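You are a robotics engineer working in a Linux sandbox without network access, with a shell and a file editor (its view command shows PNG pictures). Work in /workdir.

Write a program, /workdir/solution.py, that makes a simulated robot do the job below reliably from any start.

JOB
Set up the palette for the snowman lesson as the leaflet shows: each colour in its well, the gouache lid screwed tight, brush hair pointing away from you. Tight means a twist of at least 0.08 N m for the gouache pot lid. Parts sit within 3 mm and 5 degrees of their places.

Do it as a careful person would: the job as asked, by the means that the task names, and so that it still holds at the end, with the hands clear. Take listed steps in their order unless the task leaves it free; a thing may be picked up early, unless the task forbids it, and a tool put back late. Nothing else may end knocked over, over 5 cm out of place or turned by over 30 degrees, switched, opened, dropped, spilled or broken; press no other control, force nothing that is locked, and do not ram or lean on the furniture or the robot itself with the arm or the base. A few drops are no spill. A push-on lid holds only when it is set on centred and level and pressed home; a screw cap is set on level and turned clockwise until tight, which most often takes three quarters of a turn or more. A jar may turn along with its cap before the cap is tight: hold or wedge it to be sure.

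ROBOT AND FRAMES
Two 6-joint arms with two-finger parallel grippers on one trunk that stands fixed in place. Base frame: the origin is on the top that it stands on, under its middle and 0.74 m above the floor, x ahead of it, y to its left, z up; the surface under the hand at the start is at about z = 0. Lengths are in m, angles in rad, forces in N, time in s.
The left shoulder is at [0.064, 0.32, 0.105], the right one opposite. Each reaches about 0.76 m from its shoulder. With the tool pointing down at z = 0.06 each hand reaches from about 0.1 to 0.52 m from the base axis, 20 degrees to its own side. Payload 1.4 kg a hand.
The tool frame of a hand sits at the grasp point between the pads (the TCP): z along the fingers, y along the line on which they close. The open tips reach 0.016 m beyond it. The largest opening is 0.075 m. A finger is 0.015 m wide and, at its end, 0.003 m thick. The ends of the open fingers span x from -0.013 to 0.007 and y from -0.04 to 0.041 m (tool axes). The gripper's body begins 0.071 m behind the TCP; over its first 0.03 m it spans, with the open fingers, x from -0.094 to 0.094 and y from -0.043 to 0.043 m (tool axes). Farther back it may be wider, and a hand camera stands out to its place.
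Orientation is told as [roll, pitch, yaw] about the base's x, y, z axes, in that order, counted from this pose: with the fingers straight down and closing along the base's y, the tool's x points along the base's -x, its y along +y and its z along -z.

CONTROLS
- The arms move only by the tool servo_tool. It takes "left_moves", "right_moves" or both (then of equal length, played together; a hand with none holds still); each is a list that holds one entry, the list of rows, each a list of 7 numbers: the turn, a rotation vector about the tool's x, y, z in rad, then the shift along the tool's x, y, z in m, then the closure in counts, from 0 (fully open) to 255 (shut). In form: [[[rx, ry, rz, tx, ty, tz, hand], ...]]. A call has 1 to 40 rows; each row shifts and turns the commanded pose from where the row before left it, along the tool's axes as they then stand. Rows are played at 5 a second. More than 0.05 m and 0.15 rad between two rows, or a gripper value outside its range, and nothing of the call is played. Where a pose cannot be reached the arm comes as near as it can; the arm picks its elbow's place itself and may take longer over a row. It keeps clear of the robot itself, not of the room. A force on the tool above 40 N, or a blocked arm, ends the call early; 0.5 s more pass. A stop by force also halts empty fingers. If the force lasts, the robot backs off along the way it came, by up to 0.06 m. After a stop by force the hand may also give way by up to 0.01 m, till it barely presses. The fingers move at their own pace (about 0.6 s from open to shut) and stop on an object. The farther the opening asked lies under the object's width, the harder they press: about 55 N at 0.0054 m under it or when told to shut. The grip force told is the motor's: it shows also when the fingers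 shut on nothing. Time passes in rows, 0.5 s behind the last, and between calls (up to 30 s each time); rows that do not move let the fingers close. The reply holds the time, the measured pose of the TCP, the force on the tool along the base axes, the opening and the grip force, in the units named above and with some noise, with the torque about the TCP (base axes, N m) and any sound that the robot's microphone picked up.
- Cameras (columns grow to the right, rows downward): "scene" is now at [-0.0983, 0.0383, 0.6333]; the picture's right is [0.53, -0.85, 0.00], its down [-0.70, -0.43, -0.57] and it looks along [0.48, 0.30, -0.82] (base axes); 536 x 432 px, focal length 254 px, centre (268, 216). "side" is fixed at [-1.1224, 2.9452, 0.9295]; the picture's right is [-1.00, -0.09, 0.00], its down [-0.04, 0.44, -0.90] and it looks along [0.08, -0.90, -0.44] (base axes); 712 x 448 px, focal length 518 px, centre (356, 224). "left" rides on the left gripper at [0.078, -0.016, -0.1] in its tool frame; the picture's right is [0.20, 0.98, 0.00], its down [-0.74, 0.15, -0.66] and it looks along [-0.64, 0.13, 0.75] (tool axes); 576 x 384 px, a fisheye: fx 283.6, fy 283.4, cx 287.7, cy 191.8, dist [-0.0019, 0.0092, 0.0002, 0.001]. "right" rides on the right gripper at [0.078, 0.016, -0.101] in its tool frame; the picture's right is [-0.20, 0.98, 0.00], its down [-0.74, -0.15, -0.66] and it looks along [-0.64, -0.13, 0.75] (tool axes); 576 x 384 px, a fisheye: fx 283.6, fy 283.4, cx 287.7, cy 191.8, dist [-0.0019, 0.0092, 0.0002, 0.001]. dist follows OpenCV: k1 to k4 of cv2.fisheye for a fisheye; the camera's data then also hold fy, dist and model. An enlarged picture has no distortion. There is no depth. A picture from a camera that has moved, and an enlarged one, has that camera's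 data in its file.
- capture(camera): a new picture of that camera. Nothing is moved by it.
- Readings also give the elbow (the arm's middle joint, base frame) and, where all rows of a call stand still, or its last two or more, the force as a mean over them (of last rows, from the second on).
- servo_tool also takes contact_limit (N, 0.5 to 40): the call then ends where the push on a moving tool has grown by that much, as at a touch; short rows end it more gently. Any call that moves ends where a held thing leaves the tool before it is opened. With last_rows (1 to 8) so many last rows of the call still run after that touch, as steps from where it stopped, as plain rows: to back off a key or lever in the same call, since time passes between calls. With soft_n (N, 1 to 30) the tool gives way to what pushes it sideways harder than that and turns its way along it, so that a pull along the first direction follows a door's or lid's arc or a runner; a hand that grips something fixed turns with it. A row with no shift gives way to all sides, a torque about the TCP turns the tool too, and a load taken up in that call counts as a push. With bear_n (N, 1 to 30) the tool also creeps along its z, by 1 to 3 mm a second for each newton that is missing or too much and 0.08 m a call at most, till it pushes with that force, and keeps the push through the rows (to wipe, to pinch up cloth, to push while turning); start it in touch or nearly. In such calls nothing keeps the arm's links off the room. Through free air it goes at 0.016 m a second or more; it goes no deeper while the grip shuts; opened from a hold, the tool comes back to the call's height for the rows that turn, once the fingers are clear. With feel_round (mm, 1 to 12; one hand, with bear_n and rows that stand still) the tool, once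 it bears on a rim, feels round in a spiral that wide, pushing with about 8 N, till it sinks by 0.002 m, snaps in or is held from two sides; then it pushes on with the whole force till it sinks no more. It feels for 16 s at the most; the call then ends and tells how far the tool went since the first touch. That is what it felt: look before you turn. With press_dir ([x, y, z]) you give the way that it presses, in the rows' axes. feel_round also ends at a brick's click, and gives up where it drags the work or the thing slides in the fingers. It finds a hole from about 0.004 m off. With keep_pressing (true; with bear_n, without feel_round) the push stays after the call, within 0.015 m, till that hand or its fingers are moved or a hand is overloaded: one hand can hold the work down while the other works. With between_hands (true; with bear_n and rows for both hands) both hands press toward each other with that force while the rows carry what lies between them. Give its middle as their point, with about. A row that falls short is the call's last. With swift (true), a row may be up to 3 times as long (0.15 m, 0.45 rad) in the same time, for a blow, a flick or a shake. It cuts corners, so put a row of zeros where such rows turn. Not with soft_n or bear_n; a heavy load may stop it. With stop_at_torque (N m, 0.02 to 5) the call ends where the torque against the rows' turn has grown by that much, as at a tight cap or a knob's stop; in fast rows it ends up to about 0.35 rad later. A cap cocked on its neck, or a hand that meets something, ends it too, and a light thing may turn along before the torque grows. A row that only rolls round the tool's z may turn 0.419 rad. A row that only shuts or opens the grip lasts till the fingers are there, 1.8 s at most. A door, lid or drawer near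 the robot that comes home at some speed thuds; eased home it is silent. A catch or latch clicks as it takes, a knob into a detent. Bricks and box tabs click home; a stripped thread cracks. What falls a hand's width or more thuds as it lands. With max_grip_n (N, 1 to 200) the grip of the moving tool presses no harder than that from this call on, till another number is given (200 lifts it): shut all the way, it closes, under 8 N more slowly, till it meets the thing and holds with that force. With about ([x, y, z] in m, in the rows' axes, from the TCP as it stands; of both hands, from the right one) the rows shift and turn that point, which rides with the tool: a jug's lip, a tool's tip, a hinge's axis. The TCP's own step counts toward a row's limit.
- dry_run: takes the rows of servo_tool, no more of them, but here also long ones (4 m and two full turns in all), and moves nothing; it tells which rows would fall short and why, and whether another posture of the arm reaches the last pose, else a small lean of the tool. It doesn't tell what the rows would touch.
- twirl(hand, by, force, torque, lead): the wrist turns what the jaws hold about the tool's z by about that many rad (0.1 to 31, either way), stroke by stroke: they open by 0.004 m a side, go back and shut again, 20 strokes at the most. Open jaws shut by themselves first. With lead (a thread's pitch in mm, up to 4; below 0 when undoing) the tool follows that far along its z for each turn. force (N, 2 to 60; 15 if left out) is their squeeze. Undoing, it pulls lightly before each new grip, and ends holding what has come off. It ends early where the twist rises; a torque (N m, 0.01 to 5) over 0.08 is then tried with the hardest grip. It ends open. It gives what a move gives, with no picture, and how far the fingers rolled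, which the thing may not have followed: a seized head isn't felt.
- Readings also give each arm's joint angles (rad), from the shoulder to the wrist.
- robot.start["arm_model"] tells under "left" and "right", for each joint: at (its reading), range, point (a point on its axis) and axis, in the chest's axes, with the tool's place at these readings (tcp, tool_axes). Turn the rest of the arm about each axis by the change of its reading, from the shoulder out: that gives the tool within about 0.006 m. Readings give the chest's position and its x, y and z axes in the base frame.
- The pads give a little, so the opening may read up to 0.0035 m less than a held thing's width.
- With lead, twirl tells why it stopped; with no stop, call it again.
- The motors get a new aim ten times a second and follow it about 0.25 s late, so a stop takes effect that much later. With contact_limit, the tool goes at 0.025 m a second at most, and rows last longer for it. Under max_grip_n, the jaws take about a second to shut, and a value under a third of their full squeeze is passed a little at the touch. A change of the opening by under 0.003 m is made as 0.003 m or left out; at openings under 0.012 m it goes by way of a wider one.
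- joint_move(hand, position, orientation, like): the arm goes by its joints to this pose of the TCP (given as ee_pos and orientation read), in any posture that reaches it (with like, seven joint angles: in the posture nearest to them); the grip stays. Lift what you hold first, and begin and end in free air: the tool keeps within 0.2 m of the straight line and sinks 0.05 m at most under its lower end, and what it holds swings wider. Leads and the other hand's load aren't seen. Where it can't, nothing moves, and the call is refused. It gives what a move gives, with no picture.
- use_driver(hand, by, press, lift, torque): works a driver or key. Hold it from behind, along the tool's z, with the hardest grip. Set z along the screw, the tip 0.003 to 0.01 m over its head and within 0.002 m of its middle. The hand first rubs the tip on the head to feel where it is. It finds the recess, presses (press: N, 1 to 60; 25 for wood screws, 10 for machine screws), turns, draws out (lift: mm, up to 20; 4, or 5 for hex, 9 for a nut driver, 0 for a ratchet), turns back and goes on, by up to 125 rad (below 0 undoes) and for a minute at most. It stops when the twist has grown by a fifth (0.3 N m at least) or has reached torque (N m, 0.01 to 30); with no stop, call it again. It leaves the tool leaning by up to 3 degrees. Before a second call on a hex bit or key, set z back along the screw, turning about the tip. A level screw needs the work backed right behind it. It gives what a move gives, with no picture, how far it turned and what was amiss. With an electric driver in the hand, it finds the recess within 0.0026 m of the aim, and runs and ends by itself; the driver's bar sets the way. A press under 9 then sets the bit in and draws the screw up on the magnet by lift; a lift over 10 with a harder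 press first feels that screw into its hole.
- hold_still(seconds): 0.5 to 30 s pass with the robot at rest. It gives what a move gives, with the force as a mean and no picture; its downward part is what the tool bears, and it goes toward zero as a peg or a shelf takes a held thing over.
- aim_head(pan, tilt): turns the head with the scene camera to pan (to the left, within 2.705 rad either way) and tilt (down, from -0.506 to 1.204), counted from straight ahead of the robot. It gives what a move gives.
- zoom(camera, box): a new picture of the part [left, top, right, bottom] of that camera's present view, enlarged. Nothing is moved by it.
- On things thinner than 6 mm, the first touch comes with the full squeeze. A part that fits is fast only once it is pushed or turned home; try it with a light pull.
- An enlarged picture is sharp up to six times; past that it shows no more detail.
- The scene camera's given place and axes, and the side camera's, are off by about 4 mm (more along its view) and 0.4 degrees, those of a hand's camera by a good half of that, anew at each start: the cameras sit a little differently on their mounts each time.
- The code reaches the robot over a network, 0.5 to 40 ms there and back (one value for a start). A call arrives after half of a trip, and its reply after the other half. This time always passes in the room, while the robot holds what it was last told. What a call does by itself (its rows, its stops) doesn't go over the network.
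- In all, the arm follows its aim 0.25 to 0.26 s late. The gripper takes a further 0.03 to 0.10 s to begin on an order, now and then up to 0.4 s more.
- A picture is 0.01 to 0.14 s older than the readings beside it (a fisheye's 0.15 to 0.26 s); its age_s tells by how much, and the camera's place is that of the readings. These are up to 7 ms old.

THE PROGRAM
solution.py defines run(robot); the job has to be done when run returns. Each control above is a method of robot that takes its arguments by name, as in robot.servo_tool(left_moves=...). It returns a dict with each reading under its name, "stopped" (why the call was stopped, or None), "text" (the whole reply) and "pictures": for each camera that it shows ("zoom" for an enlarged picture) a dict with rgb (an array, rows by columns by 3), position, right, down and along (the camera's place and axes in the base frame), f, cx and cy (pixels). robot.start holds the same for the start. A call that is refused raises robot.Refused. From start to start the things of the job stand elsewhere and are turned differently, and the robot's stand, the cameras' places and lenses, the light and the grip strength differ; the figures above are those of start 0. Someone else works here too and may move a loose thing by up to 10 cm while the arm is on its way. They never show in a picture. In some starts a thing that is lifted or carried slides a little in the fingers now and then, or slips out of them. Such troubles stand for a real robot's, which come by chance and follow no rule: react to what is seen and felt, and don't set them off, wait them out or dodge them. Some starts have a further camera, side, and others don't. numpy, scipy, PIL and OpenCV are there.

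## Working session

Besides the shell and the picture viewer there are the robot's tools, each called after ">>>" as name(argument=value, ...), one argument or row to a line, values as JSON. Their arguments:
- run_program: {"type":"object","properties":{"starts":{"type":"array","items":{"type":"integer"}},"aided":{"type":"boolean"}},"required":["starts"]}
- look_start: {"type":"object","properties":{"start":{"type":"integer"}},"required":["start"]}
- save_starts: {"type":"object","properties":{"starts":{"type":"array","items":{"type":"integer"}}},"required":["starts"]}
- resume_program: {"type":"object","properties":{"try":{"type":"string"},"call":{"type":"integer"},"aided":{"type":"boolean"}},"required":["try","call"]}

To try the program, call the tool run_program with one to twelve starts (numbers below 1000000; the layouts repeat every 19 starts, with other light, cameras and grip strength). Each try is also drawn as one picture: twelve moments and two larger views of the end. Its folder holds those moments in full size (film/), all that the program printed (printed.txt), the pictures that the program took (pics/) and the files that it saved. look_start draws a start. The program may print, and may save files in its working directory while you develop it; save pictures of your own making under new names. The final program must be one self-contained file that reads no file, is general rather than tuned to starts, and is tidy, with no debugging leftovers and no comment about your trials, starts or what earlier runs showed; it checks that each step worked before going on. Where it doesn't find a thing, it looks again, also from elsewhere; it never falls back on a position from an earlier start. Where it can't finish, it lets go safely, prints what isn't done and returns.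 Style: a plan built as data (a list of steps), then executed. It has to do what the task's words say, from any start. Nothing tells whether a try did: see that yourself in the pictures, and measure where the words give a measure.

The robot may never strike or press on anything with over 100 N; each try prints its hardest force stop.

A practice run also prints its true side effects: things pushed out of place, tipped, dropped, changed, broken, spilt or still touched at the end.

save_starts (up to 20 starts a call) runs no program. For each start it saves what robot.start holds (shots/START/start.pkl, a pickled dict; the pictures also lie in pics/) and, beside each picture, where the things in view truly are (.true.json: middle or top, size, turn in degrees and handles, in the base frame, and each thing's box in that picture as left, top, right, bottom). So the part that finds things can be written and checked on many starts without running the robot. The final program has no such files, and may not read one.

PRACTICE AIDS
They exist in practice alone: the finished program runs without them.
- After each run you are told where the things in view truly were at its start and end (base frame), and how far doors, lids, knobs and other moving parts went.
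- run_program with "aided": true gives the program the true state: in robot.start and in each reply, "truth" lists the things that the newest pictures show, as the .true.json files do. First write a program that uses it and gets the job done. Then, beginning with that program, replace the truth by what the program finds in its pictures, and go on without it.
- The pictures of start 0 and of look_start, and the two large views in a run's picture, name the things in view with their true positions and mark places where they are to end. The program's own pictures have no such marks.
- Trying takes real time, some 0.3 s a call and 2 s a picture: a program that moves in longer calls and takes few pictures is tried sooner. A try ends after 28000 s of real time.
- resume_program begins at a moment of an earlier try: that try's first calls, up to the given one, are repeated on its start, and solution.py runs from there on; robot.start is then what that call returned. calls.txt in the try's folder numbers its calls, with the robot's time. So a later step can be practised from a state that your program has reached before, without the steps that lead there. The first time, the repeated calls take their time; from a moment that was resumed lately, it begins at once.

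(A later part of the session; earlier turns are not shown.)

```bash
cd /workdir && cat src/c_shapes.py src/d_arm.py src/e_desk.py
```

```text
# -------------------------------------------------------------------- shapes
# The palette's frame lies in the middle of its top face, x away from the robot.
# A part's frame lies in the middle of its underside.

BOARD_TOP, PALETTE_TOP, WELL_DEPTH, POST_TOP = 0.009, 0.023, 0.009, 0.023
BRUSH_AXIS, POT_SHOULDER, POT_NECK = 0.02, 0.0305, 0.0139
LID_RADIUS, LID_HEIGHT, HANDLE_RADIUS = 0.0172, 0.0135, 0.0054
PALETTE_HALF = np.array([0.1, 0.195])
PAN_WELLS = ([(x, 0.085) for x in (0.072, 0.024, -0.024, -0.072)]
             + [(x, y) for x in (0.072, -0.072) for y in (0.030, -0.014, -0.058, -0.102)])
DISH_WELL, POT_WELL, DIPPER_WELL = (0, -0.036), (-0.055, -0.157), (0.050, -0.157)
SIDES = (X, Y, -X, -Y)

PALETTE_EDGES = np.concatenate(
    [rectangle(NOWHERE, PALETTE_HALF[0] * X, PALETTE_HALF[1] * Y, 1, step=5 * MM),
     rectangle(np.r_[DISH_WELL, 0], 0.0288 * X, 0.0758 * Y, -1, corner=2 * MM, step=4 * MM),
     rectangle(np.r_[POT_WELL, 0], 0.0188 * X, 0.0188 * Y, -1, corner=2 * MM, step=3 * MM),
     circle(np.r_[DIPPER_WELL, 0], 0.0258, -1, count=48)]
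    + [rectangle(np.r_[well, 0], 0.0178 * X, 0.0178 * Y, -1, corner=2 * MM, step=3.5 * MM) for well in PAN_WELLS])


def palette_edges(eye):
    return PALETTE_EDGES


def near_sides(eye, half):
    return tuple(bool(eye @ side > abs(side[:2]) @ half) for side in SIDES)


def along(side, offset, height, length, dark, face=NOWHERE):
    """A level edge on one side of a box."""
    middle, run = offset * side + height * Z, length * np.cross(Z, side)
    return line(middle - run, middle + run, dark, face)


def label(side, offset, half_width, bottom, top):
    return rectangle(offset * side + (bottom + top) / 2 * Z, half_width * np.cross(Z, side), (top - bottom) / 2 * Z,
                     -1, side, 1 * MM)


@functools.lru_cache(None)
def pan_aspect(nears, open_side, underside):
    parts = []
    for side, near in zip(SIDES, nears):
        if near:
            parts.append(label(side, 0.017, 0.0137, 0.0081, 0.0199))
        if near != underside:
            parts.append(along(side, 0.0161, 0, 0.013, side, side * near))
        if open_side:
            parts.append(along(side, 0.0157, 0.022, 0.013, -side))
        if near != open_side:
            parts.append(along(side, 0.017, 0.022, 0.013, NOWHERE))
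    return np.concatenate(parts)


def pan_edges(eye):
    return pan_aspect(near_sides(eye, (0.016, 0.016)), bool(eye[2] - 0.022 > 0.15 * norm(eye)), bool(eye[2] < 0))


@functools.lru_cache(None)
def pot_aspect(nears):
    parts = []
    for side, near in zip(SIDES, nears):
        if near:
            parts += [label(side, 0.018, 0.0158, 0.0027, 0.025), along(side, 0.0175, 0, 0.014, side, side)]
        else:
            parts.append(along(side, 0.018, 0.0296, 0.014, NOWHERE))
    return np.concatenate(parts)


def pot_edges(eye):
    nears, towards = near_sides(eye, (0.019, 0.019)), unit(eye * [1, 1, 0])
    far_rim, near_rim = circle(0.0454 * Z, 0.0133, 0), circle(0.045 * Z, POT_NECK, 0)
    parts = [pot_aspect(nears), far_rim[far_rim[:, 0] @ towards < 0], near_rim[near_rim[:, 0] @ towards > 0],
             cylinder_sides(eye, POT_NECK, 0.035, 0.044, 0)[36:]]
    for k in range(4):
        if nears[k] != nears[k - 1]:
            core = 0.0154 * (SIDES[k] + SIDES[k - 1])
            across = np.cross(Z, unit((eye - core) * [1, 1, 0]))
            corner = core + 0.0026 * across * np.sign(across @ core)
            parts.append(line(corner + 0.003 * Z, corner + 0.027 * Z))
    edges = np.concatenate(parts)
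    points, sight = edges[:, 0], eye - edges[:, 0]
    passing = [points + sight * (level - points[:, 2:]) / (sight[:, 2:] + 1e-9) for level in (0.036, 0.04, 0.043, 0.046)]
    behind_neck = (norm(np.array(passing)[..., :2], axis=2) < POT_NECK + 0.7 * MM).any(0) & (points[:, 2] < 0.033)
    return edges[~behind_neck]


def lid_edges(eye):
    top, face = circle(LID_HEIGHT * Z, LID_RADIUS, -1, count=48), circle(LID_HEIGHT * Z, LID_RADIUS - 0.5 * MM, 0)
    towards = unit(eye * [1, 1, 0])
    return np.concatenate([cylinder_sides(eye, LID_RADIUS, 0, LID_HEIGHT, -1), top[top[:, 0] @ towards < 0.002],
                           face[face[:, 0] @ towards > 0.004]])


def dipper_edges(eye):
    return np.concatenate([circle(0.0457 * Z, 0.022, -1, count=48), circle(0.0459 * Z, 0.025, 0, count=48),
                           cylinder_sides(eye, 0.025, 0, 0.044, 0)])


# Straight stretches of the outlines of the splashes in the dish, each with the paint to its left.
DISH_FLOOR, DISH_RIM = 0.0043, 0.0207
SPLASHES = MM * np.array([
    (-38.3, 10.2, -48.4, 6.2), (-49.4, 4.8, -48.4, 0.9), (-47.7, -3.6, -47.6, -9.7), (-34.2, -10, -24.2, -12.2),
    (-20.5, -9.2, -14.7, -5), (-17.7, 6.5, -24, 10.7), (2.7, 13, -2.9, 11.3), (9.1, 9.9, 4, 12.4), (1.6, 5.5, 8.5, 8.4),
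    (-3.8, 8.2, -0.5, 5.6), (13.8, 3.8, 10.2, -1.6), (45.5, 3.9, 40.3, 8.7), (42.5, -8.7, 44.8, -1.4),
    (30.4, -13.4, 35.6, -10.6), (16, -9.5, 20.8, -12.9), (10.8, -15.6, 13.9, -12.5), (5.8, -4.9, 4.6, -10)])
SPLASH_EDGES = np.concatenate([line((x0, y0, DISH_FLOOR), (x1, y1, DISH_FLOOR), unit(np.array([y0 - y1, x1 - x0, 0])),
                                    step=1.1 * MM) for x0, y0, x1, y1 in SPLASHES])


@functools.lru_cache(None)
def dish_aspect(nears, afar):
    parts = []
    for side, near, (offset, length) in zip(SIDES, nears, ((0.0749, 0.021), (0.0278, 0.066)) * 2):
        parts.append(along(side, offset - 0.0026, DISH_RIM, length, -side * (not (near and afar))))
        if afar or not near:
            parts.append(along(side, offset, DISH_RIM, length, side))
        if near:
            parts.append(along(side, offset - 0.0008, 0, length, side * afar, side))
    return np.concatenate(parts)


def dish_edges(eye):
    floor = SPLASH_EDGES[:, 0]
    at_rim = floor + (eye - floor) * (DISH_RIM - DISH_FLOOR) / max(eye[2] - DISH_FLOOR, MM)
    return np.concatenate([dish_aspect(near_sides(eye, (0.06, 0.03)), bool(norm(eye) > 0.35)),
                           SPLASH_EDGES[(np.abs(at_rim[:, :2]) < (0.071, 0.024)).all(1)]])


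@functools.lru_cache(None)
def wash_brush_aspect(nears):
    parts = [line([-0.0996, -0.0045, level], [-0.0996, 0.0045, level], step=0.8 * MM)
             for level in [0.0085] + [0.001] * nears[2]]
    parts += [line([x, -0.013, 0.009], [x, 0.013, 0.009], dark) for x, dark in ((0.0603, NOWHERE), (0.0703, -X))]
    for side, near in ((1, nears[1]), (-1, nears[3])):
        corners = np.array([[-0.097, 0.007], [0.006, 0.007], [0.036, 0.015], [0.06, 0.015]]) * [1, side]
        corners = np.c_[corners, [0.0005 if near else 0.0085] * 4]
        parts += [line(start, end, step=step * MM) for start, end, step in zip(corners, corners[1:], (5, 2.5, 4))]
    return np.concatenate(parts)


def wash_brush_edges(eye):
    return wash_brush_aspect(near_sides(eye, (0.115, 0.007)))


def round_brush_edges(eye):
    axis = HANDLE_RADIUS * Z
    towards = unit((eye - axis) * [0, 1, 1])
    across = np.cross(X, towards)
    parts = []
    for side in (across, -across):
        for start, end, step in (((-0.095, 0.0027), (-0.072, HANDLE_RADIUS), 2.5),
                                 ((-0.072, HANDLE_RADIUS), (0.038, HANDLE_RADIUS), 6),
                                 ((0.069, 0.0049), (0.079, 0.005), 3), ((0.084, 0.0041), (0.094, 0.0008), 2.5)):
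            parts.append(line(*(x * X + axis + radius * side for x, radius in (start, end)), step=step * MM))
    rings = [(-0.0955, 0.0027, NOWHERE), (0.039, HANDLE_RADIUS, -X), (0.0668, 0.0048, X)]
    for x, radius, dark in rings + [(-0.0955, -0.0027, NOWHERE)] * bool(eye[0] < -0.115):
        middle = x * X + axis + 0.93 * radius * towards
        parts.append(line(middle - 0.55 * radius * across, middle + 0.55 * radius * across, dark, step=abs(radius) / 8))
    return np.concatenate(parts)


# half: half length and half width. rounding: the corners' radius. period: the least turn after which it looks the
# same (0: any). pinch: where the pads take it. width: what lies between them. swatch: points that show its colour.
Kind = namedtuple("Kind", "edges half height rounding period pinch width swatch")
SPOTS = grid(*[np.linspace(-0.009, 0.009, 5)] * 2, (0,))
PAN_RIM = rectangle(0.022 * Z, 0.0163 * X, 0.0163 * Y, 0, corner=3 * MM)[:, 0]
PAN = Kind(pan_edges, (0.017, 0.017), 0.022, 0.003, np.pi / 2, 0.0195 * Z, 0.034, SPOTS + 0.02 * Z)
POT = Kind(pot_edges, (0.018, 0.018), 0.046, 0.003, np.pi / 2, 0.024 * Z, 0.036, 0.8 * SPOTS + 0.046 * Z)
LID = Kind(lid_edges, (LID_RADIUS,) * 2, LID_HEIGHT, LID_RADIUS, 0, 0.011 * Z, 2 * LID_RADIUS, SPOTS + LID_HEIGHT * Z)
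DIPPER = Kind(dipper_edges, (0.025, 0.025), 0.046, 0.025, 0, 0.036 * Z, 0.05, SPOTS + 0.046 * Z)
DISH = Kind(dish_edges, (0.075, 0.028), 0.021, 0.006, 2 * np.pi, 0.0195 * Z, 0.056, SPOTS + [-0.028, 0, 0.003])
WASH_BRUSH = Kind(wash_brush_edges, (0.1, 0.015), 0.009, 0.005, 2 * np.pi, np.array([-0.033, 0, 0.0075]), 0.014,
                  SPOTS * [4, 0.3, 0] + 0.009 * Z)
ROUND_BRUSH = Kind(round_brush_edges, (0.096, HANDLE_RADIUS), 2 * HANDLE_RADIUS, 0.005, 2 * np.pi,
                   np.array([-0.033, 0, 0.0085]), 2 * HANDLE_RADIUS, SPOTS * [4, 0.1, 0] + [-0.05, 0, HANDLE_RADIUS])


def middle_of(kind, frame):
    return apply(frame, kind.height / 2 * Z)


# ---------------------------------------------------------------------- arms

JOINTS = [0, 1, 3, 4, 5, 6]
WIDEST = 0.075
FINGER_OUTLINE = MM * np.array([[-42.3, 0, -36], [-6.6, 0, 14.9], [6.5, 0, 14.8], [6.5, 2.6, 14.8],
                                [8.1, 6.4, -14.2], [8.3, 19, -45]])
FINGER_SECTIONS = MM * np.array([[15, -7, 7, 2.6], [-14, -27, 8, 6.4], [-45, -49, 9, 19], [-62, -88, 10, 24]])
ARM_DOUBT = np.r_[DEG * np.array([0.7, 0.7, 0.7, 4, 2.5, 3, 0.7, 0.7]), MM * np.array([6, 5, 1.5])]
REFERENCE = (0.34, 0, 0.13)
SCATTER = np.repeat([1.2 * MM, 0.4 * DEG], 3)


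def finger_edges(opening):
    parts = []
    for side in (1, -1):
        corners = (FINGER_OUTLINE + opening / 2 * Y) * [1, side, 1]
        darks = (side * Y, side * Y - 0.3 * Z, -Z, -side * Y, -side * Y)
        for start, end, dark, step in zip(corners, corners[1:], darks, (2.5, 1.2, 1, 2, 2)):
            parts.append(line(start, end, dark, step=step * MM))
    edges = np.concatenate(parts)
    return lambda eye: edges


@functools.lru_cache(64)
def finger_points(opening, side):
    """Points on one finger; a section gives its level, its back, its front and its thickness."""
    levels = MM * np.array([15, 10, 5, 0, -7, -14, -25, -35, -45, -62])
    back, front, thick = (np.interp(-levels, -FINGER_SECTIONS[:, 0], FINGER_SECTIONS[:, k]) for k in (1, 2, 3))
    return np.array([[x, side * (opening / 2 + y), level] for level, start, end, outer in zip(levels, back, front, thick)
                     for x in np.linspace(start, end, 4) for y in (0, outer)])


HAND_BODY = np.concatenate([grid(np.linspace(-0.094, 0.008, 5), (-0.044, 0, 0.044), (-0.071, -0.1, -0.13)),
                            grid((0.04, 0.065, 0.094), (-0.032, 0, 0.032), (-0.088, -0.13)),
                            grid((0.112,), (-0.032, 0, 0.032), (-0.105, -0.13))])


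class Chain:
    """Forward and inverse kinematics of one arm."""

    def __init__(self, start, side):
        model = start["arm_model"][side]
        chest = pose(start["chest position"], rigid(start["chest axes"]))
        self.rest, self.limits = np.array(model["at"])[JOINTS], np.array(model["range"])[JOINTS]
        self.points = apply(chest, np.array(model["point"])[JOINTS])
        self.axes = unit(np.array(model["axis"])[JOINTS] @ chest[:3, :3].T)
        self.tool = chest @ pose(model["tcp"], rigid(model["tool_axes"]))
        self.base = self.points[0] * [1, 1, 0]
        self.heading = np.arctan2(-self.axes[1, 0], self.axes[1, 1])
        outward = rot(self.heading * Z) @ X
        wrist = self.points[5] + self.axes[5] * ((self.points[4] - self.points[5]) @ self.axes[5])
        planar = [complex(point[2], (point - self.base) @ outward) for point in (*self.points[1:4], wrist)]
        self.shoulder, self.links = planar[0], np.diff(planar)
        self.wrist = apply(inv(self.tool), wrist)
        self.signs = np.sign([self.axes[0, 2], 1, 1, 1, self.axes[4] @ outward, self.axes[5] @ self.tool[:3, 2]])
        self.wrist_rest = self.wrist_angles(self.tool, self.heading)

    @staticmethod
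    def wrist_angles(frame, heading):
        across, closing, along = (rot(-heading * Z) @ frame[:3, :3]).T
        pitch = np.arctan2(along[0], along[2])
        hinge = np.array([np.cos(pitch), 0, -np.sin(pitch)])
        return np.array([pitch, np.arcsin(np.clip(along[1], -1, 1)), np.arctan2(-hinge @ closing, hinge @ across)])

    def motions(self, joints):
        """How each link has moved from its rest pose."""
        turns = [rot(axis * change) for axis, change in zip(self.axes, joints - self.rest)]
        return list(itertools.accumulate((pose(point - turn @ point, turn) for point, turn in zip(self.points, turns)),
                                         np.matmul))

    def forward(self, joints):
        return self.motions(joints)[-1] @ self.tool

    def skeleton(self, joints):
        """Shoulder, elbow, end of the forearm and wrist."""
        motions = self.motions(joints)
        return np.array([apply(motions[k], self.points[k]) for k in (1, 2, 3)]
                        + [apply(motions[-1] @ self.tool, self.wrist)])

    def inverse(self, frame):
        wrist = apply(frame, self.wrist) - self.base
        heading = np.arctan2(wrist[1], wrist[0])
        angles = self.wrist_angles(frame, heading)
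        span = complex(wrist[2], norm(wrist[:2])) - abs(self.links[2]) * np.exp(1j * angles[0]) - self.shoulder
        upper, lower = np.abs(self.links[:2])
        cosine = (abs(span) ** 2 - upper ** 2 - lower ** 2) / (2 * upper * lower)
        if abs(cosine) > 1:
            return None
        bend = np.arccos(cosine)
        rise = np.angle(span) - np.arctan2(lower * np.sin(bend), upper + lower * cosine)
        angles -= self.wrist_rest
        pitches = [0, rise - np.angle(self.links[0]), rise + bend - np.angle(self.links[1]), angles[0]]
        joints = self.rest + self.signs * np.r_[heading - self.heading, np.diff(pitches), angles[1:]]
        middle = self.limits.mean(1)
        return middle + wrap(joints - middle)


class Arm:
    """One arm with its camera. It takes and gives true poses; the readings' errors are learned on the way."""

    def __init__(self, robot, side):
        self.robot, self.side = robot, side
        self.sign = 1 if side == "left" else -1
        self.chain = Chain(robot.start, side)
        self.reference = self.chain.inverse(pose(self.chain.base + REFERENCE, FINGERS_DOWN))
        self.errors, self.footing = np.zeros(len(ARM_DOUBT)), np.eye(4)
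        self.sightings = []
        self.closure = 0
        self.load = None
        self.hold = None
        self.mishaps = 0
        self.note(robot.start)
        self.aim = self.reading
        self.lens = View(robot.start["pictures"][side])
        self.stated_mount = inv(self.reading) @ self.lens.frame
< truncated lines 299-340 >
...riance, palette):
        """Fits the errors to all poses in which the hand has seen the palette."""
        lever = np.zeros((6, 6))
        lever[:3, :3] = lever[3:, 3:] = seen[:3, :3]
        lever[:3, 3:] = np.cross(seen[:3, 3], seen[:3, :3].T).T
        doubt = lever @ covariance @ lever.T + np.diag(np.repeat([1 * MM, 0.3 * DEG], 3) ** 2)
        self.sightings.append((self.joints, palette @ inv(seen), np.linalg.cholesky(inv(doubt)).T))

        def misses(errors):
            footing = self.footing_for(errors)
            return np.concatenate([errors / ARM_DOUBT]
                                  + [weight @ untwist(inv(footing @ self.chain.forward(joints + errors[:6])) @ tool)
                                     for joints, tool, weight in self.sightings])

        self.errors = least_squares(misses, self.errors, x_scale=ARM_DOUBT, loss="soft_l1", f_scale=2, max_nfev=8).x
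        self.footing = self.footing_for(self.errors)

    def rows(self, path):
        aims = [self.aim] + [self.chain.forward(joints) for joints in path]
        steps = [untwist(inv(first) @ second) for first, second in zip(aims, aims[1:])]
        return [[*map(float, step[3:]), *map(float, step[:3]), self.closure] for step in steps]

    def play(self, rows, **options):
        """Plays rows; gives why they ended early, or None."""
        for first in range(0, len(rows), 40):
            batch = rows[first:first + 40]
            self.note(self.robot.servo_tool(**{self.side + "_moves": [batch]}, **options))
            reason = self.reply["stopped"] or ("out of reach" if "out of reach" in self.reply["text"] else None)
            if reason:
                self.aim = self.reading
                return reason
            for row in batch:
                self.aim = self.aim @ twist(np.r_[row[3:6], row[:3]])
        return None

    def still(self, count):
        return [[0] * 6 + [self.closure]] * count

    def paced(self, path, speed):
        """Cuts a path of joint angles into rows that speed up and slow down gently."""
        start = self.chain.inverse(self.aim)
        path = np.array([self.joints if start is None else start] + list(path))
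        frames = [self.chain.forward(joints) for joints in path]
        lengths = [max(shift / 0.042, turn / 0.125, np.abs(change).max() / 0.2) + 1e-6
                   for (shift, turn), change in zip(map(gap, frames, frames[1:]), np.diff(path, axis=0))]
        marks = np.r_[0, np.cumsum(lengths)] / speed
        for count in itertools.count(1):
            pace = np.minimum(0.4 * np.minimum(np.arange(count), np.arange(count)[::-1]) + 0.4, 1)
            if pace.sum() >= marks[-1]:
                stops = np.cumsum(pace) * marks[-1] / pace.sum()
                return self.rows(np.stack([np.interp(stops, marks, column) for column in path.T], 1))

    def follow(self, path, speed=1.0, **options):
        """Goes along a path. A steady lag is allowed for from then on; the scatter of single moves is averaged."""
        reason = self.play(self.paced(path, speed) + self.still(1), **options)
        lag = untwist(inv(self.aim) @ self.reading)
        self.aim = self.aim @ twist(lag - 0.65 * np.clip(lag, -SCATTER, SCATTER))
        return reason

    def straight(self, *frames, start=None):
        """Joint angles along straight lines through these poses, or None."""
        path = []
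        for first, second in zip((self.tool if start is None else start,) + frames, frames):
            shift, turn = gap(first, second)
            count = 1 + int(max(shift / 0.012, turn / 0.08))
            path += [self.solve(between(first, second, (k + 1) / count), 0.005) for k in range(count)]
        return None if any(joints is None for joints in path) else path

    def slide(self, *frames, speed=0.5, **options):
        path = self.straight(*frames)
        if path is None:
            raise Trouble("the %s arm does not reach there" % self.side)
        return self.follow(path, speed, **options)

    def open_to(self, opening):
        self.closure = int(round(255 * np.clip(1 - opening / WIDEST, 0, 1)))

    def body(self, joints, opening):
        """Points on the fingers, the hand and the arm, as read and as they truly lie, and the room that each needs."""
        fingers = np.concatenate([finger_points(opening, side) for side in (1, -1)])
        hand, bones = np.concatenate([fingers, HAND_BODY]), self.chain.skeleton(joints)
        links = np.concatenate([np.linspace(bones[1], bones[2], 7), np.linspace(bones[2], bones[3], 3)])
        read = np.concatenate([apply(self.chain.forward(joints), hand), links])
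        true = np.concatenate([apply(self.forward(joints), hand), links + self.errors[8:]])
        room = np.r_[np.interp(-fingers[:, 2], (0, 0.06), (0, 0.004)), [0.008] * len(HAND_BODY), [0.055] * len(links)]
        return read, true, room

    def from_itself(self, joints):
        """How far the hand keeps from the upper arm."""
        shoulder, elbow = self.chain.skeleton(joints + self.errors[:6])[:2]
        offsets, bone = apply(self.chain.forward(joints + self.errors[:6]), HAND_BODY) - shoulder, unit(elbow - shoulder)
        return norm(offsets - np.maximum(offsets @ bone, 0)[:, None] * bone, axis=1).min() - 0.042

    def balls(self):
        """The arm as it stands, roughly, as centres and radii."""
        bones = self.chain.skeleton(self.joints)
        chain = np.concatenate([[self.chain.base + 0.04 * Z], np.linspace(bones[0], bones[1], 7),
                                np.linspace(bones[1], bones[2], 7)[1:], bones[3:]])
        hand = apply(self.tool, [[-0.044, 0, -0.1], [-0.044, 0, -0.06], [0, 0, -0.015], [0.08, 0, -0.11]])
        return list(zip([*chain, *hand], [0.035] * 7 + [0.05] * 8 + [0.06, 0.07, 0.04, 0.035]))

    def mounted(self, picture):
        view = View(picture)
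        view.frame = self.tool @ self.mount_error @ inv(self.reading) @ view.frame
        view.white = self.white
        return view

    def look(self, target=None, radius=None):
        """A picture in which the hand itself counts as not seen."""
        view = self.picture(target, radius)
        for side in (1, -1):
            view.hide(apply(self.tool, finger_points(self.opening, side)))
        view.hide(apply(self.tool, grid((-0.094, 0.012), (-0.06, 0.06), (-0.062, -0.08))))
        return view

    def picture(self, target=None, radius=None):
        """A picture from the hand's camera; enlarged round the target, if there is one."""
        if target is not None:
            self.lens.frame = self.tool @ self.mount_error @ self.stated_mount
            return self.mounted(self.robot.zoom(camera=self.side, box=self.lens.box(target, radius, 1))["pictures"]["zoom"])
        return self.mounted(self.robot.capture(camera=self.side)["pictures"][self.side])

    def find_fingers(self):
        """Finds how the camera sits on its mount from where it sees the open fingers."""
        views, model = [self.picture(), self.picture(self.tool[:3, 3], 0.055)], finger_edges(self.opening)
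        doubt = [3 * MM] * 3 + [0.25 * DEG] * 3
        starts = [refine(views[:1], model, self.tool @ pose(shift * self.stated_mount[:3, 2]), self.tool, doubt,
                         (12, 8, 5, 3, 2)) for shift in (-4 * MM, 0, 4 * MM)]
        fit = refine(views, model, max(starts, key=lambda fit: fit.score).frame, self.tool, doubt, (4, 3, 2, 2))
        if fit.score > 0.5:
            self.mount_error = inv(fit.frame) @ self.tool @ self.mount_error
        return fit.score > 0.5


# ------------------------------------------------------------------ the desk

Solid = namedtuple("Solid", "frame half rounding")
BOARD_HALF = np.array([0.17, 0.45])
BRUSH_RESTS, CRADLES = (-0.360, -0.420), (0.171, 0.130)
CUBE = grid(*[(-1, 1)] * 3)


def block(low, high, rounding=0.0):
    return Solid(pose(np.add(low, high) / 2), np.subtract(high, low) / 2, rounding)


def moved(frame, solid):
    return solid._replace(frame=frame @ solid.frame)


def post(centre, radius, height):
    return moved(pose(centre), block((-radius, -radius, 0), (radius, radius, height), radius))


PALETTE_SOLIDS = [block((*-PALETTE_HALF, -0.014), (*PALETTE_HALF, 0)),
                  *(block((x - 0.004, 0.119, 0), (x + 0.004, 0.191, POST_TOP)) for x in (-0.055, 0.051))]
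FURNITURE = [
    block((-1, -1, -0.1), (1, 1, -PALETTE_TOP)),  # desk
    block((*-BOARD_HALF, -0.05), (*BOARD_HALF, BOARD_TOP - PALETTE_TOP)),  # board
    *(block((x - 0.004, -0.432, -0.02), (x + 0.004, -0.336, 0.01)) for x in (-0.055, 0.051)),  # brush rests
    moved(pose((0.188, 0, -PALETTE_TOP), rot(24 * DEG * Y)), block((0, -0.215, 0), (0.03, 0.215, 0.31))),  # leaflet
    block((-0.07, 0.5, -0.05), (0.19, 0.7, 0.04), 0.06),  # rag
    block((0.39, -1, -0.1), (0.6, 1, 1)),  # walls
    block((-1.2, -1, -0.1), (1, -0.72, 1))]
MAST = [post(NOWHERE, 0.052, 0.012), post(NOWHERE, 0.042, 0.04), post(NOWHERE, 0.027, 0.7)]
ARM_BASE = [block((-0.036, -0.1, 0), (0.036, 0.1, 0.002)), post(NOWHERE, 0.045, 0.14)]
# The robot refuses to bring an arm into these, going by its readings.
MAST_GUARD = [post(NOWHERE, 0.056, 0.045), post(NOWHERE, 0.042, 0.7)]
BASE_GUARD = [block((-0.045, -0.109, 0), (0.045, 0.109, 0.066)), post(NOWHERE, 0.064, 0.15), post(NOWHERE, 0.02, 0.2)]


class Obstacles:
    def __init__(self, solids, guard=None):
        self.guard = guard
        inverses = np.array([inv(solid.frame) for solid in solids])
        self.turns, self.shifts = inverses[:, :3, :3].transpose(0, 2, 1), inverses[:, None, :3, 3]
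        self.rounding = np.array([solid.rounding for solid in solids])[:, None]
        self.core = np.array([solid.half - solid.rounding * (X + Y) for solid in solids])[:, None]

    def distances(self, points):
        """From each solid to each point; below zero inside."""
        x, y, z = np.moveaxis(np.abs(points @ self.turns + self.shifts) - self.core, 2, 0)
        side = np.hypot(np.maximum(x, 0), np.maximum(y, 0)) + np.minimum(np.maximum(x, y), 0) - self.rounding
        return np.hypot(np.maximum(side, 0), np.maximum(z, 0)) + np.minimum(np.maximum(side, z), 0)

    def clearance(self, points, room=0.0):
        return (self.distances(points) - room).min()


class Thing:
    """A part of the job. home is its place in the palette's frame, frame its last known pose.

    It meets the rim of its place at the height entry over home, and may be screwed down from home by sink."""

    def __init__(self, name, kind, colour, place, yaw=0.0, entry=WELL_DEPTH, sink=0.0):
        self.name, self.kind, self.colour = name, kind, np.array(colour) / 100
        self.home, self.entry, self.sink = pose(place, rot(yaw * Z)), entry, sink
        self.frame = None
        self.placed = self.doubtful = False
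        self.refuted, self.missed = [], []
        length, width = kind.half
        self.shapes = [block((-length, -width, 0), (length, width, POT_SHOULDER if kind is POT else kind.height),
                             kind.rounding)] + [post(NOWHERE, POT_NECK, kind.height)] * (kind is POT)
        rim = grid(np.linspace(-length, length, 3 + int(length / 0.015)), (-width, 0, width), (0, kind.height))
        core = np.array([length - kind.rounding, width - kind.rounding, 1])
        self.skin = np.clip(rim, -core, core) + kind.rounding * unit(rim - np.clip(rim, -core, core))

    @property
    def middle(self):
        return middle_of(self.kind, self.frame)

    @property
    def hull(self):
        return apply(self.frame, self.skin)

    def solids(self):
        return [moved(self.frame, shape) for shape in self.shapes]

    def refute(self):
        """It is not where it was thought to be."""
        self.refuted.append(self.middle)
        self.frame = None


class Desk:
    """What is known of the workplace. The furniture is told from where the palette first stood."""

    def __init__(self, palette, things, arms):
        self.origin = self.palette = palette
        self.things, self.arms = things, arms
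        self.blocked = []
        self.guard = Obstacles(MAST_GUARD + [moved(pose(arm.chain.base), solid) for arm in arms for solid in BASE_GUARD])

    def ground(self, point):
        """The height of what a thing would stand on at this point."""
        for frame, half, height in ((self.palette, PALETTE_HALF, PALETTE_TOP), (self.origin, BOARD_HALF, BOARD_TOP)):
            if (np.abs((point - frame[:3, 3]) @ frame[:3, :2]) < half).all():
                return height
        return 0.0

    def rest_level(self, point):
        """The height of a brush's axis in the board's rests or the palette's cradles at this point, or None."""
        for frame, rests, ground in ((self.origin, BRUSH_RESTS, BOARD_TOP), (self.palette, CRADLES, PALETTE_TOP)):
            x, y, _ = apply(inv(frame), point)
            if abs(x) < 0.04 and min(abs(y - rest) for rest in rests) < 0.014:
                return ground + BRUSH_AXIS
        return None

    def covers(self, point, margin=0.0):
        """Whether a loose thing could lie at this point."""
        x, y, _ = apply(inv(self.origin), point)
        back = 0.185 if abs(y) < 0.21 - margin else 0.3
        return -0.46 - margin < x < back + margin and -0.6 - margin < y < 0.62 + margin

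    def lying(self, *but):
        held = [arm.load for arm in self.arms]
        return [thing for thing in self.things if thing.frame is not None and thing not in held and thing not in but]

    def obstacles(self, arm, *but, other_arm=True):
        robot = list(MAST)
        for each in self.arms:
            robot += [moved(pose(each.chain.base), solid) for solid in ARM_BASE]
            if other_arm and each is not arm:
                robot += [post(point - radius * Z, radius, 2 * radius) for point, radius in each.balls()[2:]]
        return Obstacles([moved(self.origin, solid) for solid in FURNITURE]
                         + [moved(self.palette, solid) for solid in PALETTE_SOLIDS]
                         + [moved(pose(arm.errors[8:]), solid) for solid in robot]
                         + [solid for thing in self.lying(*but) for solid in thing.solids()], self.guard)

    def hulls(self, view, before=None):
        """The hulls of all known things, or of those that may hide this one in the picture."""
        known = [thing for thing in self.things if thing.frame is not None and thing is not before]
        if before is not None:
            reach = norm(before.middle - view.frame[:3, 3])
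            known = [thing for thing in known if norm(thing.middle - view.frame[:3, 3]) < reach]
        return [thing.hull for thing in known]

    def hide_robot(self, view):
        balls = [ball for arm in self.arms for ball in arm.balls()]
        balls += [(np.array([-0.2 * height, 0, height]), 0.03) for height in np.arange(0.03, 0.5, 0.03)]
        for point, radius in balls:
            if apply(inv(view.frame), point)[2] > 2 * radius:
                view.hide(point + radius * unit(grid(*[(-1, 0, 1)] * 3)))
```

```bash
cd /workdir && sed -n 105,160p src/d_arm.py; cat src/f_finding.py src/g_motion.py
```

```text
        self.reference = self.chain.inverse(pose(self.chain.base + REFERENCE, FINGERS_DOWN))
        self.errors, self.footing = np.zeros(len(ARM_DOUBT)), np.eye(4)
        self.sightings = []
        self.closure = 0
        self.load = None
        self.hold = None
        self.mishaps = 0
        self.note(robot.start)
        self.aim = self.reading
        self.lens = View(robot.start["pictures"][side])
        self.stated_mount = inv(self.reading) @ self.lens.frame
        self.mount_error = np.eye(4)
        self.white = None

    def note(self, reply):
        turn = Rotation.from_euler("xyz", reply[self.side + "_orientation"]).as_matrix()
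        self.reading = pose(reply[self.side + "_ee_pos"], turn @ FINGERS_DOWN)
        self.opening = reply[self.side + "_width"]
        self.reply = reply
        self.joints = self.chain.inverse(self.reading)
        if self.joints is None:
            self.joints = np.array(reply[self.side + "_joint angles"])[JOINTS]

    def footing_for(self, errors):
        """The errors are the joints' offsets, the base's tilt, and the tool's offset in the reference posture."""
        tilt = turned([*errors[6:8], 0])
        tool = tilt @ self.chain.forward(self.reference + errors[:6])
        return pose(self.chain.base + REFERENCE + errors[8:] - tool[:3, 3]) @ tilt

    def forward(self, joints):
        return self.footing @ self.chain.forward(joints + self.errors[:6])

    def possible_tools(self):
        """The true poses that the tool may have while the wrist's offsets are not known."""
        for offsets in DEG * grid(range(-9, 10, 3), (-4, 0, 4), range(-6, 7, 3)):
            errors = np.r_[NOWHERE, offsets, np.zeros(5)]
            yield self.footing_for(errors) @ self.chain.forward(self.joints + errors[:6])

    @property
    def tool(self):
        return self.forward(self.joints)

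    def solve(self, frame, margin=0.04):
        """The joint readings at which the tool truly has this pose, or None."""
        joints = self.chain.inverse(inv(self.footing) @ frame)
        if joints is None:
            return None
        joints = joints - self.errors[:6]
        low, high = self.chain.limits.T
        inside = (joints > low + margin) & (joints < high - margin)
        return joints if inside.all() and joints[2] > 6 * margin else None

    def learn(self, seen, covariance, palette):
        """Fits the errors to all poses in which the hand has seen the palette."""
        lever = np.zeros((6, 6))
        lever[:3, :3] = lever[3:, 3:] = seen[:3, :3]
# ------------------------------------------------------------ finding things

Sighting = namedtuple("Sighting", "kind frame score colour")
LEVEL, TIPPED, FALLEN = (0,), (20 * DEG,), (45 * DEG, 65 * DEG, 90 * DEG)
STANDING = (0, 12 * DEG, 24 * DEG)
LOOSE, FLAT = [0.03, 0.03, 0.005, 0.15, 0.15, 0.3], [0.03, 0.03, 0.001, 0.01, 0.01, 0.3]
CLOSE_UP = (10, 7, 5, 3, 2, 2)
SURE, LIKELY = 0.78, 0.58
CLEAR, DOUBTFUL = 0.56, 0.42


def is_long(kind):
    return kind.half[0] > 0.05


def is_brush(kind):
    return kind is WASH_BRUSH or kind is ROUND_BRUSH


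def stances(kind, tilts):
    """Rotations to try: level, or tipped by these angles over one of its edges; by less over a far end."""
    step = min(10 * DEG, 0.009 / kind.half[0]) if kind.period else 30 * DEG
    turns = []
    for tilt in tilts:
        span, axes = 2 * np.pi if tilt else kind.period, [X]
        if tilt and is_long(kind):
            axes = [0.4 * Y, -0.4 * Y] + [X, -X] * (kind is DISH)
        turns += [rot(yaw * Z) @ rot(tilt * axis) for axis in axes
                  for yaw in np.linspace(0, span, max(1, round(span / step)), False)]
    return turns


def resting(desk, kind, point, turn):
    """The pose with this rotation in which a thing would rest over this point."""
    corners = (CUBE * [*kind.half, kind.height / 2]) @ turn.T
    lowest = corners[corners[:, 2] < corners[:, 2].min() + 1 * MM].mean(0)
    middle = np.r_[point[:2], desk.ground(point + lowest) - lowest[2]]
    if is_brush(kind) and abs(turn[0, 0]) > 0.95:
        middle[2] = desk.rest_level(point) or middle[2]
    return pose(middle - turn[:, 2] * kind.height / 2, turn)


def aligned(kind, frame, like):
    """Of the poses in which the thing looks the same, the one nearest to another."""
    yaw = yaw_of(inv(frame) @ like)
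    return frame @ turned((round(yaw / kind.period) * kind.period if kind.period else yaw) * Z)


def above(model, level):
    """A model without the edges that are sunk in a well."""
    def edges(eye):
        samples = model(eye)
        return samples[samples[:, 0, 2] > level]
    return edges


def merit(fit):
    """A fit's score, less for what was hidden and for an unlikely stance."""
    return fit.score * min(1, fit.seen + 0.4) - 0.05 * (tilt_of(fit.frame) > 35 * DEG)


def best_fit(fits, frame):
    return max(fits, key=merit, default=Fit(frame, 0.0, 0.0, None))


def pinpoint(view, model, guesses, radius, reaches=(5, 4, 3, 2, 2), spread=LOOSE):
    """The best fit near these guesses."""
    matches = scan(view, model, guesses, radius)[:5]
    return best_fit([refine([view], model, frame, frame, spread, reaches) for _, frame in matches], guesses[0])


def locate(desk, view, kind, point, radius, tilts, reaches=(5, 4, 3, 2, 2)):
    """The best fit near this point, in one of these stances. A brush is too thin to tell its depth: it lies flat."""
    guesses = [resting(desk, kind, point, turn) for turn in stances(kind, tilts)]
    return pinpoint(view, kind.edges, guesses, radius, reaches, FLAT if is_brush(kind) and tilts == LEVEL else LOOSE)


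def close_fit(desk, view, kind, point, fit):
    """This fit of a close view, or a better one near the point in whatever stance."""
    for tilts in [LEVEL, LEVEL, LEVEL, TIPPED] if is_long(kind) else [STANDING, FALLEN]:
        if fit.score < (LIKELY if is_brush(kind) and tilts == TIPPED else SURE):
            fit = best_fit([fit, locate(desk, view, kind, point, max(0.025, kind.half[0] / 2), tilts, CLOSE_UP)], None)
            point = middle_of(kind, fit.frame) if is_long(kind) and fit.score > DOUBTFUL else point
    return fit


def fit_in_place(view, thing, home):
    """The best fit of a thing that should sit at this pose; a lid may be screwed down, a brush slid or reversed."""
    model, spread = above(thing.kind.edges, 1.5 * MM - thing.home[2, 3]), np.repeat([2 * MM, 2 * DEG], 3)
    guesses = [raised(home, -depth) for depth in np.arange(0, thing.sink + 1 * MM, 2.2 * MM)]
    if is_brush(thing.kind):
        guesses = [home @ pose(shift * MM * X, rot(yaw * Z)) for shift, yaw in grid(range(-15, 16, 3), (0, np.pi))]
        spread = 0.3 * np.array(FLAT)
    return best_fit([refine([view], model, guess, guess, spread, (6, 4, 3, 2, 2)) for guess in guesses], home)


def is_home(thing, frame, home, leniency=1.0):
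    depth = np.clip(home[2, 3] - frame[2, 3], 0, thing.sink)
    shift, turn = gap(aligned(thing.kind, raised(frame, depth), home), home)
    return shift < leniency * (2.1 if is_brush(thing.kind) else 2.5) * MM and turn < leniency * 4 * DEG


def find_palette(view, guesses, radius):
    return pinpoint(view, palette_edges, guesses, radius, (8, 5, 4, 3, 2, 2), [0.03, 0.03, 0.008, 0.05, 0.05, 0.1])


def white_of(view, palette):
    """The palette's colour in this picture."""
    pixels = view.project(apply(palette, grid(np.linspace(-0.04, 0.04, 9), (0.056, 0.112, -0.122), (0,))))
    return np.percentile(sample(view.image, pixels[None])[0], 60, axis=0)


def colour_of(view, kind, frame):
    """The thing's colour, where it has no glare. From close by, a pan's white rim tells how deep in shade it lies."""
    def colours_at(points):
        values = sample(view.image, view.project(apply(frame, points))[None])[0]
        return np.where(values > 235, (values / view.white).max(1, keepdims=True), values / view.white)

    eye, spots, light = apply(inv(frame), view.frame[:3, 3]), kind.swatch, 1.0
    if kind is PAN and unit(eye)[2] < 0.35:
        side = max(SIDES, key=lambda side: eye @ side)
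        spots = 0.017 * side + SPOTS[:, :1] * np.cross(Z, side) + (0.014 + 0.3 * SPOTS[:, 1:2]) * Z
    elif kind is PAN and view.scale(frame[:3, 3]) > 2200:
        light = np.clip(np.percentile(colours_at(PAN_RIM).mean(1), 70) / 1.1, 0.4, 1)
    colours = colours_at(spots)
    return np.median(colours[np.argsort(colours.min(1))[:len(colours) // 2]], 0) / light


def mismatch(thing, colour):
    """How unlike the thing's colour this one is, allowing for shade and glare; about 1 is the limit."""
    seen, known = colour + 0.1, thing.colour + 0.1
    shade, glare = np.log(seen.max() / known.max()), 1 - known / known.max()
    difference = seen / seen.max() - known / known.max()
    tint = difference @ np.linalg.solve(0.12 ** 2 * np.eye(3) + 0.4 ** 2 * np.outer(glare, glare), difference)
    return np.sqrt(tint + (shade / (0.8 if shade < 0 or thing.kind is not PAN else 0.4)) ** 2)


def sweep(desk, views, thing, tilts):
    """All that looks like this kind of thing in these pictures."""
    kind = thing.kind
    turns, matches = stances(kind, tilts), []
    for view in views:
        pitch = 0.13 * view.focal[0]
        cells = grid(*(np.arange(size % pitch / 2, size, pitch) for size in view.size))
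        for point in view.on_level(cells, 0.02):
            if desk.covers(point, 0.05) and view.scale(point) > 600:
                guesses = [resting(desk, kind, point, turn) for turn in turns]
                matches += [(score, middle_of(kind, frame), view)
                            for score, frame in scan(view, kind.edges, guesses, 0.6 * pitch / view.scale(point), 3)[:40]
                            if score > 0.66]
    spots, sightings = [other.middle for other in desk.things if other.placed], []
    for _, point, view in sorted(matches, key=lambda match: -match[0]):
        for ground in (BOARD_TOP, PALETTE_TOP) * is_brush(kind):
            in_rests = view.on_level(view.project(point), ground + BRUSH_AXIS)
            point = in_rests if desk.rest_level(in_rests) == ground + BRUSH_AXIS else point
        if len(sightings) < (24 if kind is PAN else 8 + 8 * (tilts == FALLEN)) and desk.covers(point) and all(
                norm((point - spot)[:2]) > 0.02 for spot in spots):
            spots.append(point)
            fit = locate(desk, view, kind, point, 0.016, tilts if tilts == FALLEN or is_long(kind) else STANDING)
            sightings.append(Sighting(kind, fit.frame, merit(fit), colour_of(view, kind, fit.frame)))
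    return sightings


def claim(desk, sightings):
    """Gives the loose things the sightings that suit them best; returns those that were clearly seen.

    A doubtful sighting counts only for a thing of which nothing better is known."""
    loose = [thing for thing in desk.things if not thing.placed and all(arm.load is not thing for arm in desk.arms)]

    def quality(thing, sighting):
        if thing.kind is not sighting.kind or any(
                norm(middle_of(thing.kind, sighting.frame) - spot) < 0.015 for spot in thing.refuted):
            return 0.0
        value = sighting.score - mismatch(thing, sighting.colour) / 4
        return value if value > DOUBTFUL and mismatch(thing, sighting.colour) < 1.2 else 0.0

    kept, taken = [], [thing.middle for thing in desk.things if thing.placed]
    for sighting in sorted(sightings, key=lambda sighting: -max(quality(thing, sighting) for thing in desk.things)):
        middle = middle_of(sighting.kind, sighting.frame)
        if any(quality(thing, sighting) for thing in loose) and all(norm(middle - spot) > 0.025 for spot in taken):
            kept.append(sighting)
            taken.append(middle)
    table = np.array([[quality(thing, sighting) for sighting in kept] for thing in loose]).reshape(len(loose), len(kept))
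    clear = []
    for row, column in zip(*linear_sum_assignment(np.maximum(table - DOUBTFUL, 0), maximize=True)):
        thing, frame, value = loose[row], kept[column].frame, table[row, column]
        unknown = thing.frame is None or thing.doubtful
        if value > CLEAR:
            clear.append(thing)
        if value > DOUBTFUL and unknown or value > CLEAR and norm(thing.middle - middle_of(thing.kind, frame)) > 0.012:
            thing.frame, thing.doubtful = frame, value <= CLEAR or tilt_of(frame) > 35 * DEG
    return clear


# ------------------------------------------------------------ motion planning

def polar(arm, heading, radius, height, lean):
    """A tool pose told from the arm's base; the heading counts outward, away from the other arm."""
    turn = rot(arm.sign * heading * Z)
    return pose(arm.chain.base + radius * turn @ X + height * Z, turn @ rot(-lean * Y) @ FINGERS_DOWN)


def room_at(arm, joints, opening, obstacles, loaded=False):
    """How much room the arm has in this posture. The guard's bounds are generous, so they count for less."""
    read, points, room = arm.body(joints, opening)
    from_guard = 3.5 * MM + 0.4 * obstacles.guard.clearance(read, room)
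    if loaded:
        skin = apply(arm.forward(joints) @ arm.hold, arm.load.skin)
        points, room = np.concatenate([points, skin]), np.r_[room, np.zeros(len(skin))]
    return min(from_guard, obstacles.clearance(points, room), arm.from_itself(joints))


def route(desk, arm, start, goal):
    """A low, free path of joint angles from the start to the goal, or None."""
    obstacles = desk.obstacles(arm)
    opening = arm.opening if arm.load else max(arm.opening, WIDEST * (1 - arm.closure / 255))

    def room(joints):
        return room_at(arm, joints, opening, obstacles, arm.load is not None)

    first, last = arm.forward(start), arm.forward(goal)
    needed = min(0.009, room(start) - 1 * MM, room(goal) - 1 * MM)
    shares = np.linspace(0, 1, 5 + int(np.abs((goal - start) * [30, 20, 20, 12, 12, 9]).max()))[1:-1]
    plain = [start + share * (goal - start) for share in shares]

    def detour(lift, retreat, lead):
        for share in shares:
            bump = min(1, share / lead, (1 - share) / lead)
            progress = share if lead > 0.2 else np.clip((share - lead) / (1 - 2 * lead), 0, 1)
            frame = arm.forward(start + progress * (goal - start))
            frame[:3, 3] -= bump * retreat * unit((frame[:3, 3] - arm.chain.base) * [1, 1, 0])
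            frame[2, 3] = first[2, 3] + progress * (last[2, 3] - first[2, 3]) + bump * lift
            yield arm.solve(frame, 0.005)

    ways = sorted(itertools.product((0, 0.015, 0.035, 0.06), (0, 0.03, 0.08, 0.16, -0.06, -0.13), (0.25, 0.15)),
                  key=lambda way: 2 * way[0] + abs(way[1]) - way[2] / 10)
    for candidate in itertools.chain([detour(*ways[0]), plain], itertools.starmap(detour, ways[1:])):
        path = [start]
        for joints in candidate:
            if joints is None or np.abs(joints - path[-1]).max() > 0.8 or room(joints) < needed:
                break
            path.append(joints)
        else:
            return path[1:] + [goal]
    return None


def way_to(desk, arm, goal):
    """A route from where the arm is, if need be by way of a high posture; or None."""
    path = route(desk, arm, arm.joints, goal)
    for share, radius, lean in grid((0.5, 0, 1), (0.28, 0.38), (0.3, 0.6)):
        if path is not None:
            break
        heading = -(arm.joints + share * (goal - arm.joints))[0]
        stop = arm.solve(polar(arm, heading, radius, 0.16, lean))
        if stop is not None and room_at(arm, stop, WIDEST, desk.obstacles(arm), arm.load is not None) > 0.015:
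            legs = route(desk, arm, arm.joints, stop), route(desk, arm, stop, goal)
            path = None if None in legs else legs[0] + legs[1]
    return path
```

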